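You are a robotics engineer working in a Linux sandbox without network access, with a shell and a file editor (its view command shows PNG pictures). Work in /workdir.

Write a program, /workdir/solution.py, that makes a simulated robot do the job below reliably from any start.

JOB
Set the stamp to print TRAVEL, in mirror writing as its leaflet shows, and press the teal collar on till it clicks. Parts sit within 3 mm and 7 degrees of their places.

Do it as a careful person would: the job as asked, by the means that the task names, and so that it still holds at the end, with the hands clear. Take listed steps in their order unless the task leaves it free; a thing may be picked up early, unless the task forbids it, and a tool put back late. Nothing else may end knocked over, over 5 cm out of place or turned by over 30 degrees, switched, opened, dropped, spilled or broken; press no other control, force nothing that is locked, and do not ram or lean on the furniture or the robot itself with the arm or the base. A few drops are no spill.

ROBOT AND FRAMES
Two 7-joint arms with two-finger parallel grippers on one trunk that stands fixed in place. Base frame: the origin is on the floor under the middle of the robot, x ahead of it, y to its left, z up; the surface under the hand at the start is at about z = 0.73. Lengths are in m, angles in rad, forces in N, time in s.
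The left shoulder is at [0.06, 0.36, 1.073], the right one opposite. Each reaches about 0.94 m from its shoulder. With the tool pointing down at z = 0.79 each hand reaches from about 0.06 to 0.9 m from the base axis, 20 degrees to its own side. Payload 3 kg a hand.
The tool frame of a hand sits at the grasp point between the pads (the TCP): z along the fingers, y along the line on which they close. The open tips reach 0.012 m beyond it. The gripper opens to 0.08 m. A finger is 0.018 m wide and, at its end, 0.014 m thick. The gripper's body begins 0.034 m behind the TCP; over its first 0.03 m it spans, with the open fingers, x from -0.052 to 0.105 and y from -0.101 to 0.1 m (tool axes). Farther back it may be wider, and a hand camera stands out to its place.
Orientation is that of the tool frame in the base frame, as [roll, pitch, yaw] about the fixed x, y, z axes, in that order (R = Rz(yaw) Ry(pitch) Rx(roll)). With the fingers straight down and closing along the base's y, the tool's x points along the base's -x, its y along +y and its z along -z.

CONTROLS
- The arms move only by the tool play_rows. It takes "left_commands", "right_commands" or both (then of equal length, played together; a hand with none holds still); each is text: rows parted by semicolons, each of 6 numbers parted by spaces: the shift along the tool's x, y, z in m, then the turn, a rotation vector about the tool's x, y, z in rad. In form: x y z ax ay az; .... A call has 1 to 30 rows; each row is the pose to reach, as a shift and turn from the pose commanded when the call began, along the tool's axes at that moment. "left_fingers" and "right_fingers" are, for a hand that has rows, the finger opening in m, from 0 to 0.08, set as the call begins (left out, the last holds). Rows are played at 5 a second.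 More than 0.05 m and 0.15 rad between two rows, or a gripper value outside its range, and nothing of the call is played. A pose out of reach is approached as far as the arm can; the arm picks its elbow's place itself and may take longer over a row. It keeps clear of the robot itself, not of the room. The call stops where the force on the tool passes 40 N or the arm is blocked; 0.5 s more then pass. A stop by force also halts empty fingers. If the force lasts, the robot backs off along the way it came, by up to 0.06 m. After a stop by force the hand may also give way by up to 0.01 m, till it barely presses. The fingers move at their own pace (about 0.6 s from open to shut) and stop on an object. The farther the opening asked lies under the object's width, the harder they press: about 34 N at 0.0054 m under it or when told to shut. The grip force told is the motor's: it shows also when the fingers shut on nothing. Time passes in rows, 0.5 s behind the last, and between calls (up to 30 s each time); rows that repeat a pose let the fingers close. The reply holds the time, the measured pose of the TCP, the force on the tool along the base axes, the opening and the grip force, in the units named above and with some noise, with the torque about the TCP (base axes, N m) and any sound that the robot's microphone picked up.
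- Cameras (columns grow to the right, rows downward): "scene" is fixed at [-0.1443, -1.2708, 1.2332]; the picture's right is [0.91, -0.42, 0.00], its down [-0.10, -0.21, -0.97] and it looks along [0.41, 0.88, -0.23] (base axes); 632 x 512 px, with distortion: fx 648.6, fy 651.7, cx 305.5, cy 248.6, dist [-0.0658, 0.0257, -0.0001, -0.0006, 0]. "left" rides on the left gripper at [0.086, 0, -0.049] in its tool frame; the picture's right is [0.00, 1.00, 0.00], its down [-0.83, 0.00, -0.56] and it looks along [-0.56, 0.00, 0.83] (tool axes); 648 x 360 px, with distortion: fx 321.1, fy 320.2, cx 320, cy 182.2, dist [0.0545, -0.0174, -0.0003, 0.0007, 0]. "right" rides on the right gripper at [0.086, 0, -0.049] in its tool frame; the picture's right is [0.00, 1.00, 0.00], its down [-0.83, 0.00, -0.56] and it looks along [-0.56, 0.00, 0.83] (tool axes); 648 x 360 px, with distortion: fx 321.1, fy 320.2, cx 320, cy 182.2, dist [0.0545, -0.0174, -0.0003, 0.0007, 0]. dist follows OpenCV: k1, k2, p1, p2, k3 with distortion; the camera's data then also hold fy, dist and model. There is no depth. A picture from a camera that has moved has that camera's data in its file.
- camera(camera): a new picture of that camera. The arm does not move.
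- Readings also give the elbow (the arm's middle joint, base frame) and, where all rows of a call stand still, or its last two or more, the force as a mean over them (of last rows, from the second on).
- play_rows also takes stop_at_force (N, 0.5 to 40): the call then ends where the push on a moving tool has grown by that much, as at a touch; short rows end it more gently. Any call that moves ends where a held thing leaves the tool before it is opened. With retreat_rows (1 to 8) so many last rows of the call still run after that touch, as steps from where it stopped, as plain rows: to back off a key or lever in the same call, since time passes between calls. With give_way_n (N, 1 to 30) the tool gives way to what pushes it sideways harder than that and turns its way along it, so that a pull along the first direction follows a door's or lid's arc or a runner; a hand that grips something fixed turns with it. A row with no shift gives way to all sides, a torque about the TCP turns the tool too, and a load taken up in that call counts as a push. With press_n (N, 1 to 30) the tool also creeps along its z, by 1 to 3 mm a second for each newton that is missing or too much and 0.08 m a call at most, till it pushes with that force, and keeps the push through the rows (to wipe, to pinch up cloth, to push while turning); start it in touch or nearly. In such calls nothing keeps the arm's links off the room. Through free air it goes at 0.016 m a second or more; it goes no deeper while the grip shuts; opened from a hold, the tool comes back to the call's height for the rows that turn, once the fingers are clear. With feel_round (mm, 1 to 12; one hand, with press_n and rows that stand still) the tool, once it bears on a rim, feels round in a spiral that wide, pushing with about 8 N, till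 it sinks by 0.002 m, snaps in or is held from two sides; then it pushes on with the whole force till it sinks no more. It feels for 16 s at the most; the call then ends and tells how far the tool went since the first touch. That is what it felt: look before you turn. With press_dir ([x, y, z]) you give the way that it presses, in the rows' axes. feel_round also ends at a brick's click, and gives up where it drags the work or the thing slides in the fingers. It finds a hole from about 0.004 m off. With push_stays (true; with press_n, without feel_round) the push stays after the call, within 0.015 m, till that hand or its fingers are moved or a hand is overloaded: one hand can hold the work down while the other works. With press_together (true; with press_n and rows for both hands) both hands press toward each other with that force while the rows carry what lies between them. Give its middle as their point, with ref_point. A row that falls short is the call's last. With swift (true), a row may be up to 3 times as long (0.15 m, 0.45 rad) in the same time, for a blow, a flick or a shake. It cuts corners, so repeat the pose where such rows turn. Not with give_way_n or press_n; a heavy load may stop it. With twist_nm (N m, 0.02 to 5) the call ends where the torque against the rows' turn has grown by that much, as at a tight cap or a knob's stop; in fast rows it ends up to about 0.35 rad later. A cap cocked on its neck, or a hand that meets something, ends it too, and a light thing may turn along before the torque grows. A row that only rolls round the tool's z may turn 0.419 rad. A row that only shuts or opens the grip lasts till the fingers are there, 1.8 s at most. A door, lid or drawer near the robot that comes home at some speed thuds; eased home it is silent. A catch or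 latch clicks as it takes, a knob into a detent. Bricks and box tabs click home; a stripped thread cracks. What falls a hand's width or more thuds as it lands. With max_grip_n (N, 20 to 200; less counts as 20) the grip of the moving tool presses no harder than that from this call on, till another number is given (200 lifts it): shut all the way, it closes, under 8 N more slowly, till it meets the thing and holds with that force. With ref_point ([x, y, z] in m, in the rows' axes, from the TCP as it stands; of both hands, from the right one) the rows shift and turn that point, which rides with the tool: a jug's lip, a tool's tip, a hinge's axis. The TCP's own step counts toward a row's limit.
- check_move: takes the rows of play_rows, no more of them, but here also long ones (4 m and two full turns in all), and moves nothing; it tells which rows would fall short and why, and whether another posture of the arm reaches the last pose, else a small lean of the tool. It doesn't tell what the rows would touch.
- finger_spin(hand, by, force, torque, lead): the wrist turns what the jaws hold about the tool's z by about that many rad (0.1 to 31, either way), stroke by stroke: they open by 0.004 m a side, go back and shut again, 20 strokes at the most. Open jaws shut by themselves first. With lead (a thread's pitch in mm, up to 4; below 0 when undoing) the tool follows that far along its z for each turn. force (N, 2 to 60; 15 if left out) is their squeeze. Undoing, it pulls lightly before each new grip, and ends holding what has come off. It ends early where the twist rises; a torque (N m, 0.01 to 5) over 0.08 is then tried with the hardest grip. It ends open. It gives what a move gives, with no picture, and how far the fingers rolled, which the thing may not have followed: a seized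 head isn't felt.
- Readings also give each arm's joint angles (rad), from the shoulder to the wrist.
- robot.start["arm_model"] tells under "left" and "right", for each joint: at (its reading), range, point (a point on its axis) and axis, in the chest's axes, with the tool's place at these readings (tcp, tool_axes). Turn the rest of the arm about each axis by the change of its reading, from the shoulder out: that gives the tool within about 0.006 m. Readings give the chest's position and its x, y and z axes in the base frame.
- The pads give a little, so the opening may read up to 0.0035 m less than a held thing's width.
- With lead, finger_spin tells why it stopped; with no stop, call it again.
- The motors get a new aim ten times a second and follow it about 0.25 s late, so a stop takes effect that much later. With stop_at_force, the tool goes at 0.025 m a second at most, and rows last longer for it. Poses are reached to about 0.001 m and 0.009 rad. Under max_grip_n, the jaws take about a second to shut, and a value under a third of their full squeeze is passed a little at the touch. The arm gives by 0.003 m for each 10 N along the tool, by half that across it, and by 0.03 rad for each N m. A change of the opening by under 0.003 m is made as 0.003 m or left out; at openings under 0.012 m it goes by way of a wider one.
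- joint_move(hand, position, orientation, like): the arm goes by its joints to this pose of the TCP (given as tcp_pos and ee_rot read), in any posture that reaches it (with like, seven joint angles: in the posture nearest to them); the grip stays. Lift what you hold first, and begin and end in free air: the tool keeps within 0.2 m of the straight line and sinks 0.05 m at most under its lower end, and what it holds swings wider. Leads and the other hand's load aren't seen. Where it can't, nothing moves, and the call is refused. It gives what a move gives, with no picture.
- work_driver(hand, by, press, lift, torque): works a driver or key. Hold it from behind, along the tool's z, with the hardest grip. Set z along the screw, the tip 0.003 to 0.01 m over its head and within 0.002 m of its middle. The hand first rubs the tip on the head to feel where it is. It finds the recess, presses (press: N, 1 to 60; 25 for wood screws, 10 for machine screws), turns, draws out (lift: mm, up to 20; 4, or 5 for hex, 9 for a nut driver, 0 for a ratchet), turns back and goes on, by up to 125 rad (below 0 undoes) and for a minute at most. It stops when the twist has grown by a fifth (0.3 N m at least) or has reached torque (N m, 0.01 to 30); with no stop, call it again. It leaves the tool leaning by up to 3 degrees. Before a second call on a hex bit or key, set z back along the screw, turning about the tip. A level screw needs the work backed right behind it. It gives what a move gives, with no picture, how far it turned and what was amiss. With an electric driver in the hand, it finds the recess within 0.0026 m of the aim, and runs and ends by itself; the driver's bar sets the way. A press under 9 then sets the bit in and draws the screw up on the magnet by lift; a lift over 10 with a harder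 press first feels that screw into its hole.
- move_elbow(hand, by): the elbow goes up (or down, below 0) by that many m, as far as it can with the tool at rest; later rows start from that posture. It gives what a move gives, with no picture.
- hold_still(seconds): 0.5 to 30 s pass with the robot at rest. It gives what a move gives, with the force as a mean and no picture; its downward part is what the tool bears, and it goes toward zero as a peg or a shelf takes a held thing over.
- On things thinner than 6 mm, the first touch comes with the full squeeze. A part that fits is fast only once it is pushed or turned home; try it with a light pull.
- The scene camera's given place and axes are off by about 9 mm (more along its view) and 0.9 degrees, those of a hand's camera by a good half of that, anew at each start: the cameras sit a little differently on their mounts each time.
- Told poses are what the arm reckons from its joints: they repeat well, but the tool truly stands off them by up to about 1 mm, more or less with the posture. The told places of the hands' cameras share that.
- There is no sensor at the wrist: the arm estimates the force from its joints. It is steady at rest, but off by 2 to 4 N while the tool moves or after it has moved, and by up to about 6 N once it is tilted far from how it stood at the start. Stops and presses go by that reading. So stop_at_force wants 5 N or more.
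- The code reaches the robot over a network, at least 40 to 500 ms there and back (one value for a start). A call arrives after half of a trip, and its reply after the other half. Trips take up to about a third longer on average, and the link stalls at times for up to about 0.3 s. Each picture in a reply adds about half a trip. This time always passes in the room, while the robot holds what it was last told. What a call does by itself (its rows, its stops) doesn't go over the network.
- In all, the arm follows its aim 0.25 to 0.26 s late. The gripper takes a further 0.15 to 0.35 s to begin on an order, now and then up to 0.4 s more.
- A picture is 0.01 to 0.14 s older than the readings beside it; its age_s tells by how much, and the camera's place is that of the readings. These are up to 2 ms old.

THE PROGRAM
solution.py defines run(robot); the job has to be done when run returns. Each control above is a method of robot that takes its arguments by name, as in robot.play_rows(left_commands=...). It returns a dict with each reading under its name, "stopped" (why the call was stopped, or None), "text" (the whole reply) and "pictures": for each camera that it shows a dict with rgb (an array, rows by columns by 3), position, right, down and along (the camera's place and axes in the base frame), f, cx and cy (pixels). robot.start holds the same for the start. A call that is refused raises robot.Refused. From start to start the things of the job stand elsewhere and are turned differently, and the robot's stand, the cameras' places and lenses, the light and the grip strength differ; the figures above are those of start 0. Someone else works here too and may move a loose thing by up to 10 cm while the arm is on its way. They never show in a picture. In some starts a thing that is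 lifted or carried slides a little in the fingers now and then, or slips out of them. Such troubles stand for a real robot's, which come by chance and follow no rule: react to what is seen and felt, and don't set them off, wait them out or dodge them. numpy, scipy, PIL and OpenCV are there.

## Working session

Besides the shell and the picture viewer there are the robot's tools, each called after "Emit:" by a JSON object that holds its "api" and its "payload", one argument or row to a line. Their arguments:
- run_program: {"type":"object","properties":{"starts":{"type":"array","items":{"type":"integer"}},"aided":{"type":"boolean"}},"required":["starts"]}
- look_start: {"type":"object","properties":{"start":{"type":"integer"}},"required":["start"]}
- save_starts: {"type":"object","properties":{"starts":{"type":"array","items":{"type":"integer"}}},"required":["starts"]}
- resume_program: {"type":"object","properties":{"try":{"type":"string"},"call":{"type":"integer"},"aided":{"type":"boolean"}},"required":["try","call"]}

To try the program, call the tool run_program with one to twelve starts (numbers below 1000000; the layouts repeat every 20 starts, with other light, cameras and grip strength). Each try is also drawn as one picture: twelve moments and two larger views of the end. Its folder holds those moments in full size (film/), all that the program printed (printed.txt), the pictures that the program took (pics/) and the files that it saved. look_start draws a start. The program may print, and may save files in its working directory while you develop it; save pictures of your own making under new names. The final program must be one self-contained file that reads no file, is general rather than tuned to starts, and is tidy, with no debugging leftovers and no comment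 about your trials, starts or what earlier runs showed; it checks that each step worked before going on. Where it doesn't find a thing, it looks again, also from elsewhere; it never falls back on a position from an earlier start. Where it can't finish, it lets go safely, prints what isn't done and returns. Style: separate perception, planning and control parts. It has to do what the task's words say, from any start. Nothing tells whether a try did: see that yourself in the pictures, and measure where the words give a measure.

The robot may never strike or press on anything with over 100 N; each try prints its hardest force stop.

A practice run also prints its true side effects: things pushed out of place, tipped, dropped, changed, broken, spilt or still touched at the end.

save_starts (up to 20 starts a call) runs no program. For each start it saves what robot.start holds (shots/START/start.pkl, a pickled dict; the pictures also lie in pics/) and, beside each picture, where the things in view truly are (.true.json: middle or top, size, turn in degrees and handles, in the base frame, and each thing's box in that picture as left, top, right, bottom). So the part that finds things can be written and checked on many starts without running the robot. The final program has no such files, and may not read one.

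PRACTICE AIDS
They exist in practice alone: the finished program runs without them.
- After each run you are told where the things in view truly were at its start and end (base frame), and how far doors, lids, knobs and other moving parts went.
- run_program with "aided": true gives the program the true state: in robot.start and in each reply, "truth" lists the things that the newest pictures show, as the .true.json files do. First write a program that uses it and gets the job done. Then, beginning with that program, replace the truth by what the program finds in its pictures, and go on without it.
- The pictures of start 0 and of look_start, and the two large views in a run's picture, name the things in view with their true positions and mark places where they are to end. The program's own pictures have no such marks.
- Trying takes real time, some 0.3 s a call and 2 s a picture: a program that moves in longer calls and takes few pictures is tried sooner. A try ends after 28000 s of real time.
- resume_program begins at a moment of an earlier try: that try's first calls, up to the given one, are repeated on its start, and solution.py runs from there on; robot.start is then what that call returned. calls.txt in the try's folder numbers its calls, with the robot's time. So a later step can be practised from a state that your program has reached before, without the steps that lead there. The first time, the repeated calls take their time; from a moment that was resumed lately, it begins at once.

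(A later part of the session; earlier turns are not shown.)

View /workdir/tmp/m0.png

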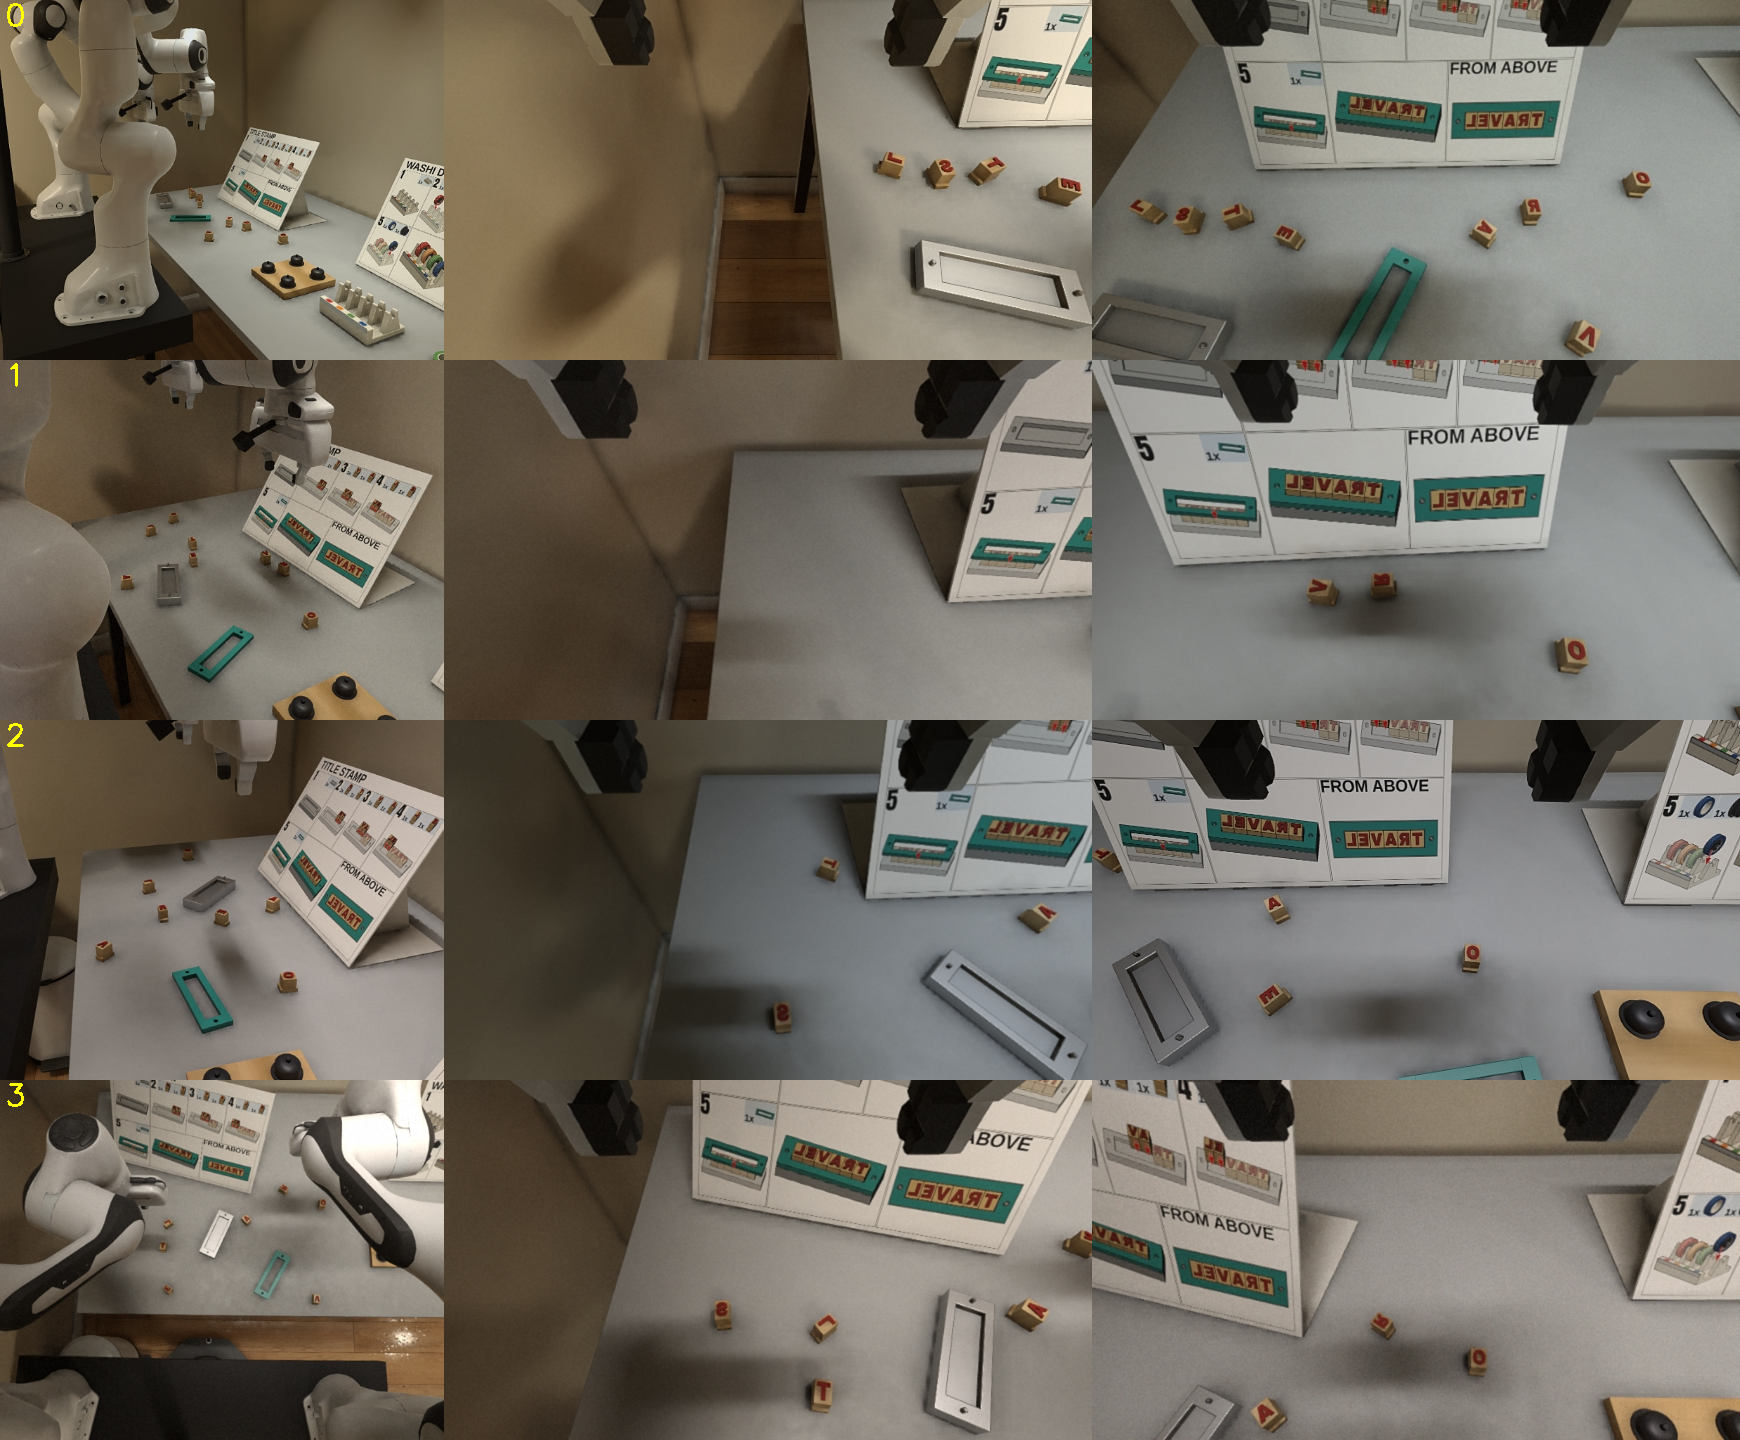

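View /workdir/tmp/m2.png

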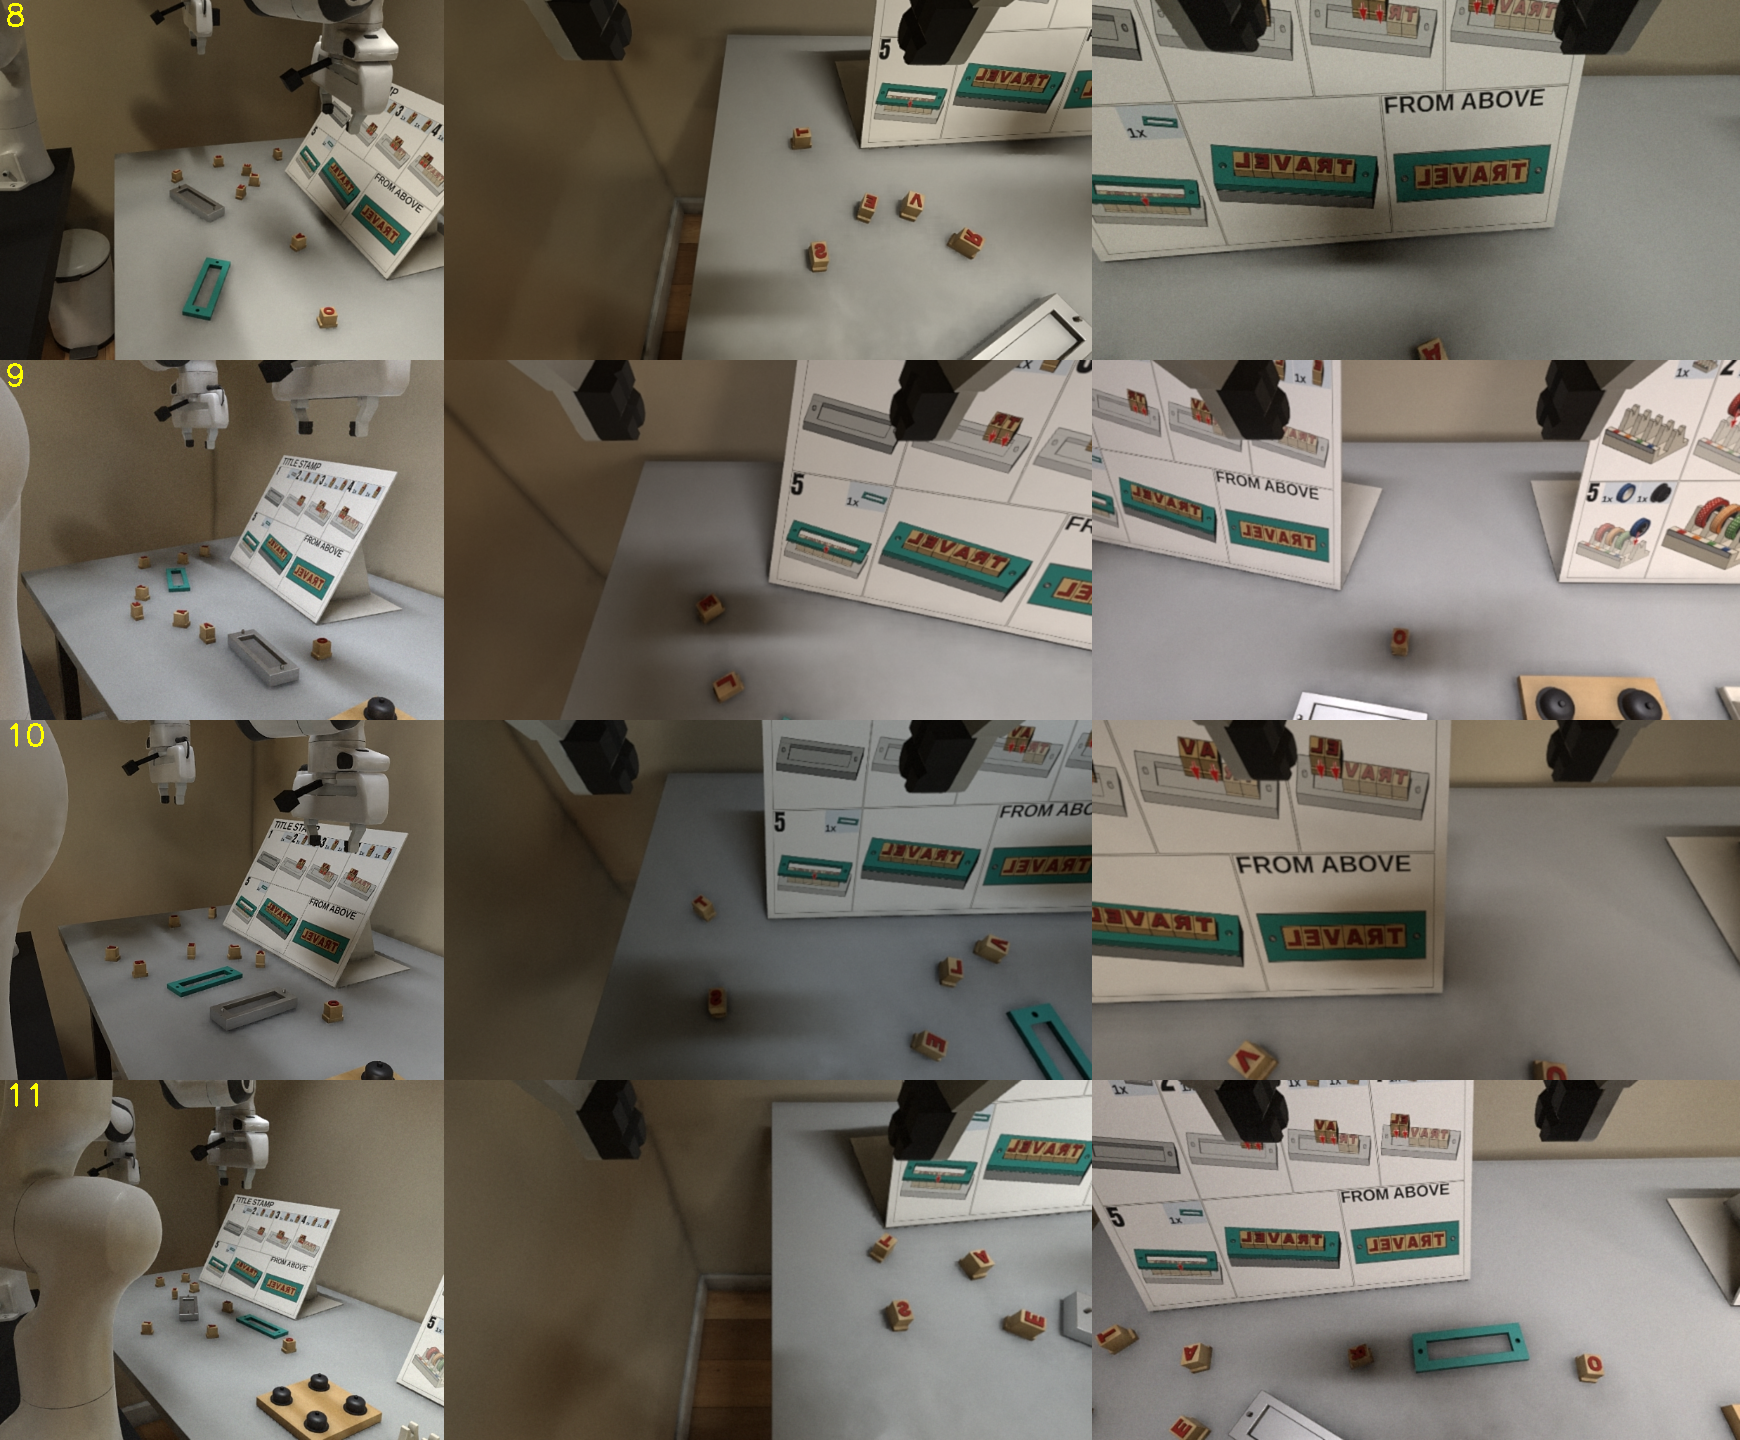

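```bash
cd /workdir; mkdir -p dev; cat > dev/base.py <<'E'
import math, pickle, json
import numpy as np, cv2
from scipy.spatial.transform import Rotation as Rot, Slerp

def rpy(a): return Rot.from_euler('xyz', a).as_matrix()
def rz(a):
    c, s = math.cos(a), math.sin(a)
    return np.array([[c, -s, 0], [s, c, 0], [0, 0, 1.]])
def ry(a):
    c, s = math.cos(a), math.sin(a)
    return np.array([[c, 0, s], [0, 1, 0], [-s, 0, c]])
DOWN = np.diag([-1., 1, -1])
def tool(yaw, lean=0.): return rz(yaw) @ ry(lean) @ DOWN

class Arm:
    def __init__(s, robot, hand):
        s.robot, s.hand = robot, hand
        s.last = robot.start
        s.p, s.R = s.meas()
    def meas(s):
        return np.array(s.last[s.hand + '_tcp_pos'], float), rpy(s.last[s.hand + '_ee_rot'])
    def go(s, p, R=None, step=0.04, turn=0.14, fingers=None, hold=0, **kw):
        R = s.R if R is None else R
        p = np.array(p, float)
        d = s.R.T @ (p - s.p); w = Rot.from_matrix(s.R.T @ R).as_rotvec()
        n = max(1, int(math.ceil(max(np.linalg.norm(d) / step, np.linalg.norm(w) / turn))))
        if n + hold > 30:
            s.go(s.p + (p - s.p) / 2, s.R @ Rot.from_rotvec(w / 2).as_matrix(), step, turn, fingers, 0, **kw)
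            return s.go(p, R, step, turn, fingers, hold, **kw)
        rows = [np.r_[d, w] * (i + 1) / n for i in range(n)] + [np.r_[d, w]] * hold
        a = {s.hand + '_commands': ';'.join(' '.join('%.5f' % v for v in r) for r in rows)}
        if fingers is not None: a[s.hand + '_fingers'] = fingers
        s.last = s.robot.play_rows(**a, **kw)
        s.p, s.R = p, R
        mp, mR = s.meas()
        print(s.hand, 't', s.last['time_s'], 'to', p.round(4), 'err', ((mp - p) * 1000).round(1), Rot.from_matrix(mR @ R.T).as_rotvec().round(4), 'F', s.last[s.hand + '_ft_force'], 'w', s.last[s.hand + '_grip_width'], 'stop', s.last['stopped'], list(s.last.get('pictures', {})))
        if s.last['stopped']: s.p, s.R = mp, mR
        return s.last
    def look(s, target, yaw, dist, elev=None):
        """camera looks at target from dist; elev: angle of view from vertical"""
        lean = 0. if elev is None else math.radians(34 - elev)
        R = tool(yaw, lean)
        along = R @ np.array([-0.56, 0, 0.83]); along /= np.linalg.norm(along)
        c = np.array(target) - along * dist
        s.go(c - R @ np.array([0.086, 0, -0.049]), R)
        return s.snap()
    def snap(s):
        r = s.robot.camera(camera=s.hand)
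        LOG.append(r)
        return r
LOG = []
def dump(name='log.pkl'):
    pickle.dump(LOG, open(name, 'wb'))
E
cat > dev/e1.py <<'E'
def run(robot):
    T = {t['name']: t for t in robot.start['truth']} if isinstance(robot.start['truth'], list) else None
    print(robot.start['truth'])
    L, R = Arm(robot, 'left'), Arm(robot, 'right')
    h = np.array([0.379, 0.302, 0.745]); rad = math.radians
    R.go([0.40, -0.15, 1.0])
    r = L.look(h, rad(-12), 0.16, 0)
    print(r['text'])
    print({k: v for k, v in r.items() if k not in ('text', 'pictures')})
    L.look(h, rad(-12), 0.14)
    L.look(h, rad(-12), 0.14, 55)
    L.look(h, rad(-12), 0.2)
    L.look(h, rad(78), 0.16)
    L.look(h, rad(-12), 0.2)
    L.look(h, rad(-102), 0.16)
    L.look([0.505, 0.3, 0.745], rad(0), 0.2)
    L.look([0.505, 0.3, 0.745], rad(0), 0.14)
    L.go([0.38, 0.5, 1.0], tool(0))
    c = np.array([0.396, 0.084, 0.735])
    R.look(c, rad(63), 0.16, 0)
    R.look(c, rad(63), 0.15)
    R.look([0.512, -0.096, 0.745], 0, 0.2)
    R.look([0.512, -0.096, 0.745], 0, 0.13)
    R.look([0.512, -0.096, 0.745], 0, 0.13, 50)
    R.look([0.512, -0.096, 0.745], 0, 0.13, 0)
    R.go([0.42, -0.05, 0.95], tool(0))
    R.look([0.66, 0.057, 0.90], 0, 0.3, 60)
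    R.look([0.68, 0.15, 0.92], 0, 0.18, 60)
    R.look([0.68, -0.03, 0.92], 0, 0.18, 60)
    R.look([0.62, -0.03, 0.80], 0, 0.18, 55)
    R.look([0.62, 0.15, 0.80], 0, 0.18, 55)
    dump()
E
cat dev/base.py dev/e1.py > solution.py
```

```text
(no output)
```

Emit:
{"api": "run_program", "payload": {
  "starts": [0],
  "aided": true
}}

```text
start 0: the program ran to its end; ended at 67 s after 43 calls; force stops 0; side effects: none; picture: runs/002_start0/film.png
truly, at the start (base frame, m): type holder middle [0.379, 0.302, 0.743], turned 78.0 degrees; letter l block middle [0.513, 0.368, 0.744], turned 157.0 degrees; letter e block middle [0.477, 0.194, 0.744], turned -22.0 degrees; letter v block middle [0.372, -0.118, 0.744], turned 53.0 degrees; letter a block middle [0.482, -0.035, 0.744], turned 141.0 degrees; letter r block middle [0.512, -0.096, 0.744], turned -90.0 degrees; letter t block middle [0.505, 0.261, 0.744], turned -155.0 degrees; locking collar middle [0.396, 0.084, 0.734], turned -27.0 degrees; letter s block middle [0.502, 0.315, 0.744], turned -85.0 degrees; stamp leaflet middle [0.683, 0.057, 0.863], turned -89.0 degrees; letter o block middle [0.552, -0.24, 0.744], turned -96.0 degrees
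truly, at the end (base frame, m): type holder middle [0.379, 0.302, 0.743], turned 78.0 degrees; letter l block middle [0.513, 0.368, 0.744], turned 157.0 degrees; letter e block middle [0.477, 0.194, 0.744], turned -22.0 degrees; letter v block middle [0.372, -0.118, 0.744], turned 53.0 degrees; letter a block middle [0.482, -0.035, 0.744], turned 141.0 degrees; letter r block middle [0.512, -0.096, 0.744], turned -90.0 degrees; letter t block middle [0.505, 0.261, 0.744], turned -155.0 degrees; locking collar middle [0.396, 0.084, 0.734], turned -27.0 degrees; stamp leaflet middle [0.684, 0.057, 0.863], turned -88.0 degrees; letter s block middle [0.502, 0.315, 0.744], turned -85.0 degrees; letter o block middle [0.552, -0.24, 0.744], turned -96.0 degrees
 t 13.2 to [0.3625 0.3055 0.8104] err [ 0.8 -0.9 -0.2] [0.0036 0.0008 0.0011] F [0.4, -1.6, -0.1] w 0.08 stop None []
left t 16.1 to [0.3537 0.3074 0.8618] err [ 0.1 -0.1 -0.1] [-0.0007  0.0042  0.0049] F [1.0, 0.2, -3.0] w 0.08 stop None []
left t 19.9 to [0.3783 0.2986 0.8286] err [ 0.6 -0.7 -0.5] [0.0042 0.0007 0.0022] F [-0.5, 0.8, -0.7] w 0.08 stop None []
left t 23.7 to [0.3537 0.3074 0.8618] err [ 0.7 -0.2 -0.1] [ 0.0016 -0.0003 -0.0032] F [0.6, 0.0, -1.7] w 0.08 stop None []
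left t 27.5 to [0.3797 0.3054 0.8286] err [ 1.  -0.5 -0.5] [ 0.0008  0.0035 -0.0054] F [-1.3, 0.7, 0.3] w 0.08 stop None []
left t 31.5 to [0.4791 0.3    0.8618] err [ 0.8 -0.1  0. ] [0.0006 0.003  0.0066] F [-1.8, -0.1, -0.4] w 0.08 stop None []
left t 33.2 to [0.5127 0.3    0.8121] err [ 0.5 -0.7 -0.7] [-0.0006  0.007   0.0016] F [0.3, 0.9, 0.3] w 0.08 stop None []
left t 36.2 to [0.38 0.5  1.  ] err [ 1.  -0.3 -0.3] [-0.0016 -0.002   0.0006] F [0.1, 0.6, -2.6] w 0.08 stop None []
right t 38.9 to [0.4159 0.1231 0.8063] err [-0.4  0.6 -0.6] [0.0037 0.0042 0.0014] F [-2.0, -2.6, -2.0] w 0.08 stop None []
right t 41.5 to [0.397  0.0859 0.8103] err [-0.4  0.5  0.3] [-0.0025 -0.0005 -0.002 ] F [-1.3, 0.3, -1.2] w 0.08 stop None []
right t 44.5 to [ 0.4861 -0.096   0.8618] err [-0.  -0.7  0.2] [-0.0004  0.002   0.0004] F [-2.8, 0.9, -1.1] w 0.08 stop None []
right t 47.1 to [ 0.5253 -0.096   0.8038] err [-0.5  0.   0.9] [-0.0004  0.003   0.0004] F [-0.6, 0.3, -1.6] w 0.08 stop None []
right t 49.0 to [ 0.5086 -0.096   0.8052] err [-0.4  0.4  0.9] [-0.0015  0.0023 -0.004 ] F [1.1, -0.4, 0.0] w 0.08 stop None []
right t 52.6 to [ 0.5559 -0.096   0.7863] err [-0.4  0.7 -0.2] [-0.0013 -0.0034  0.0025] F [-0.5, 2.0, -1.7] w 0.08 stop None []
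right t 55.3 to [ 0.42 -0.05  0.95] err [-0.4 -0.5  0.1] [-0.0004  0.002   0.0016] F [-0.1, 1.3, -2.0] w 0.08 stop None []
right t 57.2 to [0.4989 0.057  1.0436] err [ 1.   0.3 -0.4] [-0.0032  0.0018  0.    ] F [-1.8, -0.5, 1.0] w 0.08 stop None []
right t 59.6 to [0.6229 0.15   1.0036] err [-0.5  0.1  0.3] [-0.0014  0.0058  0.0009] F [-1.1, 0.5, -1.5] w 0.08 stop None []
right t 62.0 to [ 0.6229 -0.03    1.0036] err [-0.7  0.2 -0.5] [ 0.0014 -0.0012  0.0023] F [0.6, 1.7, -0.2] w 0.08 stop None []
right t 64.2 to [ 0.5704 -0.03    0.8883] err [-0.4  0.  -0.9] [ 0.0034  0.0005 -0.0043] F [-1.2, -0.3, 0.0] w 0.08 stop None []
right t 66.6 to [0.5704 0.15   0.8883] err [ 0.3 -0.1  0.4] [-0.0005  0.0055 -0.0038] F [-1.1, -0.5, -1.2] w 0.08 stop None []
```

```bash
cd /workdir; ls runs/002_start0 runs/002_start0/pics | head -80; head -c 5000 runs/002_start0/printed.txt; cat runs/002_start0/calls.txt | cut -c1-150 | head -8
```

```text
runs/002_start0:
calls.txt
film
film.png
log.pkl
pics
printed.txt
solution.py

runs/002_start0/pics:
000_left.json
000_left.png
000_right.json
000_right.png
000_scene.json
000_scene.png
004_left.json
004_left.png
006_left.json
006_left.png
009_left.json
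009_left.png
011_left.json
011_left.png
014_left.json
014_left.png
016_left.json
016_left.png
019_left.json
019_left.png
021_left.json
021_left.png
024_left.json
024_left.png
028_right.json
028_right.png
030_right.json
030_right.png
033_right.json
033_right.png
035_right.json
035_right.png
037_right.json
037_right.png
040_right.json
040_right.png
043_right.json
043_right.png
046_right.json
046_right.png
048_right.json
048_right.png
051_right.json
051_right.png
053_right.json
053_right.png
[{'name': 'type holder', 'centre': [0.379, 0.302, 0.743], 'size': [0.136, 0.048, 0.027], 'yaw': 78.0, 'tilt': 0, 'foot_top_z': [0.73, 0.757]}, {'name': 'letter l block', 'centre': [0.513, 0.368, 0.744], 'size': [0.015, 0.028, 0.028], 'yaw': 157.0, 'tilt': 0, 'foot_top_z': [0.73, 0.758]}, {'name': 'letter e block', 'centre': [0.477, 0.194, 0.744], 'size': [0.015, 0.028, 0.028], 'yaw': -22.0, 'tilt': 0, 'foot_top_z': [0.73, 0.758]}, {'name': 'letter v block', 'centre': [0.372, -0.118, 0.744], 'size': [0.018, 0.028, 0.028], 'yaw': 53.0, 'tilt': 0, 'foot_top_z': [0.73, 0.758]}, {'name': 'letter a block', 'centre': [0.482, -0.035, 0.744], 'size': [0.018, 0.028, 0.028], 'yaw': 141.0, 'tilt': 0, 'foot_top_z': [0.73, 0.758]}, {'name': 'letter r block', 'centre': [0.512, -0.096, 0.744], 'size': [0.016, 0.028, 0.028], 'yaw': -90.0, 'tilt': 0, 'foot_top_z': [0.73, 0.758]}, {'name': 'letter t block', 'centre': [0.505, 0.261, 0.744], 'size': [0.017, 0.028, 0.028], 'yaw': -155.0, 'tilt': 0, 'foot_top_z': [0.73, 0.758]}, {'name': 'locking collar', 'centre': [0.396, 0.084, 0.734], 'size': [0.136, 0.046, 0.009], 'yaw': -27.0, 'tilt': 0, 'foot_top_z': [0.73, 0.739]}, {'name': 'letter s block', 'centre': [0.502, 0.315, 0.744], 'size': [0.016, 0.028, 0.028], 'yaw': -85.0, 'tilt': 0, 'foot_top_z': [0.73, 0.758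]}, {'name': 'stamp leaflet', 'centre': [0.683, 0.057, 0.863], 'size': [0.42, 0.193, 0.265], 'yaw': -89.0, 'tilt': 0, 'foot_top_z': [0.73, 0.995]}, {'name': 'letter o block', 'centre': [0.552, -0.24, 0.744], 'size': [0.018, 0.028, 0.028], 'yaw': -96.0, 'tilt': 0, 'foot_top_z': [0.73, 0.758]}]
right t 1.9 to [ 0.4  -0.15  1.  ] err [ 0.  -0.5  0. ] [ 0.003 -0.001 -0.   ] F [-1.4, 1.6, -0.5] w 0.08 stop None []
left t 5.1 to [0.4219 0.2929 0.8163] err [ 0.4  0.2 -0.2] [-0.0024 -0.005   0.0007] F [0.4, 1.7, -0.3] w 0.08 stop None []
taken
{'stopped': None, 'taken': '', 'truth': [{'name': 'type holder', 'centre': [0.379, 0.302, 0.743], 'size': [0.136, 0.048, 0.027], 'yaw': 78.0, 'tilt': 0, 'foot_top_z': [0.73, 0.757]}, {'name': 'letter l block', 'centre': [0.513, 0.368, 0.744], 'size': [0.015, 0.028, 0.028], 'yaw': 157.0, 'tilt': 0, 'foot_top_z': [0.73, 0.758]}, {'name': 'letter e block', 'centre': [0.477, 0.194, 0.744], 'size': [0.015, 0.028, 0.028], 'yaw': -22.0, 'tilt': 0, 'foot_top_z': [0.73, 0.758]}, {'name': 'letter v block', 'centre': [0.372, -0.118, 0.744], 'size': [0.018, 0.028, 0.028], 'yaw': 53.0, 'tilt': 0, 'foot_top_z': [0.73, 0.758]}, {'name': 'letter a block', 'centre': [0.482, -0.035, 0.744], 'size': [0.018, 0.028, 0.028], 'yaw': 141.0, 'tilt': 0, 'foot_top_z': [0.73, 0.758]}, {'name': 'letter r block', 'centre': [0.512, -0.096, 0.744], 'size': [0.016, 0.028, 0.028], 'yaw': -90.0, 'tilt': 0, 'foot_top_z': [0.73, 0.758]}, {'name': 'letter t block', 'centre': [0.505, 0.261, 0.744], 'size': [0.017, 0.028, 0.028], 'yaw': -155.0, 'tilt': 0, 'foot_top_z': [0.73, 0.758]}, {'name': 'locking collar', 'centre': [0.396, 0.084, 0.734], 'size': [0.136, 0.046, 0.009], 'yaw': -27.0, 'tilt': 0, 'foot_top_z': [0.73, 0.739]}, {'name': 'letter s block', 'centre': [0.502, 0.315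, 0.744], 'size': [0.016, 0.028, 0.028], 'yaw': -85.0, 'tilt': 0, 'foot_top_z': [0.73, 0.758]}, {'name': 'letter o block', 'centre': [0.552, -0.24, 0.744], 'size': [0.018, 0.028, 0.028], 'yaw': -96.0, 'tilt': 0, 'foot_top_z': [0.73, 0.758]}, {'name': 'stamp leaflet', 'centre': [0.683, 0.057, 0.863], 'size': [0.42, 0.193, 0.265], 'yaw': -89.0, 'tilt': 0, 'foot_top_z': [0.73, 0.995]}, {'name': 'tape hub', 'centre': [0.4, -0.403, 0.757], 'size': [0.038, 0.038, 0.03], 'yaw': -90.0, 'tilt': 0, 'foot_top_z': [0.743, 0.772]}, {'name': 'tape hub', 'centre': [0.484, -0.403, 0.757], 'size': [0.038, 0.038, 0.03], 'yaw': -90.0, 'tilt': 0, 'foot_top_z': [0.743, 0.772]}, {'name': 'hub block', 'centre': [0.442, -0.445, 0.739], 'size': [0.144, 0.144, 0.018], 'yaw': -90.0, 'tilt': 0, 'foot_top_z': [0.73, 0.748]}, {'name': 'tape hub', 'centre': [0.4, -0.487, 0.757], 'size': [0.038, 0.038, 0.03], 'yaw': -90.0, 'tilt': 0, 'foot_top_z': [0.743, 0.772]}, {'name': 'tape hub', 'centre': [0.484, -0.487, 0.757], 'size': [0.038, 0.038, 0.03], 'yaw': -90.0, 'tilt': 0, 'foot_top_z': [0.743, 0.772]}]}
left t 8.4 to [0.3865 0.3004 0.8121] err [ 0.5 -0.5  0.1] [-0.0008 -0.0019 -0.0002] F [-0.3, 1.2, -1.0] w 0.08 stop None []
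left t 13.2 to [0.3625 0.3055 0.8104] err [ 0.8 -0.9 -0.2] [0.0036 0.0008 0.0011] F [0.4, -1.6, -0.1] w 0.08 stop None []
left t 16.1 to [0.3537 0.3074 0.8618] err [ 0.1 -0.1 -0.1] [-0.0007  0.0042  0.0049] F [1.0, 0.2, -3.0] w 0.08 stop None []
left t 19.9 to [0.3783 0.2986 0.8286] err [ 0.6 -0.7 -0.5] [0.0042 0.0007 0.0022] F [-0.5, 0.8, -0.7] w 0.08 stop None []
left t 23.7 to [0.3537 0.3074 0.8618] err [ 0.7 -0.2 -0.1] [ 0.0016 -0.0003 -0.0032] F [0.6, 0.0, -1.7] w 0.08 stop None []
left t 27.5 to [0.3797 0.3054 0.8286] err [ 1.  -0.5 -0.5] [ 0.0008  0.0035 -0.0054] F [-1.3, 0.7, 0.3] w 0.08 stop None []
left t 31.5 to [0.4791 0.3    0.8618] err [ 0.8 -0.1  0. ] [01 1.9 s play_rows
2 5.1 s play_rows
3 5.6 s camera
4 8.4 s play_rows
5 8.7 s camera
6 13.2 s play_rows
7 13.5 s camera
8 16.1 s play_rows
```

```bash
cd /workdir; cat > tmp/grid.py <<'E'
import sys,cv2,numpy as np
# grid.py out cols scale files...
out,cols,sc=sys.argv[1],int(sys.argv[2]),float(sys.argv[3])
ims=[]
for f in sys.argv[4:]:
    a=cv2.imread(f)
    if 'scene' not in f and a.shape[:2]==(360,648): a=a[::-1,::-1]
    a=cv2.resize(a,None,fx=sc,fy=sc,interpolation=cv2.INTER_CUBIC if sc>1 else cv2.INTER_AREA).copy()
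    cv2.putText(a,f.split('/')[-1][:-4],(3,14),0,.5,(0,255,255),1)
    ims.append(a)
H=max(i.shape[0] for i in ims);W=max(i.shape[1] for i in ims)
ims=[cv2.copyMakeBorder(i,0,H-i.shape[0],0,W-i.shape[1],0) for i in ims]
while len(ims)%cols: ims.append(np.zeros_like(ims[0]))
cv2.imwrite(out,np.vstack([np.hstack(ims[i:i+cols]) for i in range(0,len(ims),cols)]))
E
P=runs/002_start0/pics; python3 tmp/grid.py tmp/a.png 2 1.4 $P/004_left.png $P/006_left.png $P/009_left.png $P/014_left.png $P/019_left.png $P/024_left.png; python3 tmp/grid.py tmp/b.png 2 1.4 $P/028_right.png $P/030_right.png $P/035_right.png $P/037_right.png $P/040_right.png $P/043_right.png;  python3 tmp/grid.py tmp/c.png 2 1.4 $P/046_right.png $P/048_right.png $P/051_right.png $P/053_right.png
```

```text
(no output)
```

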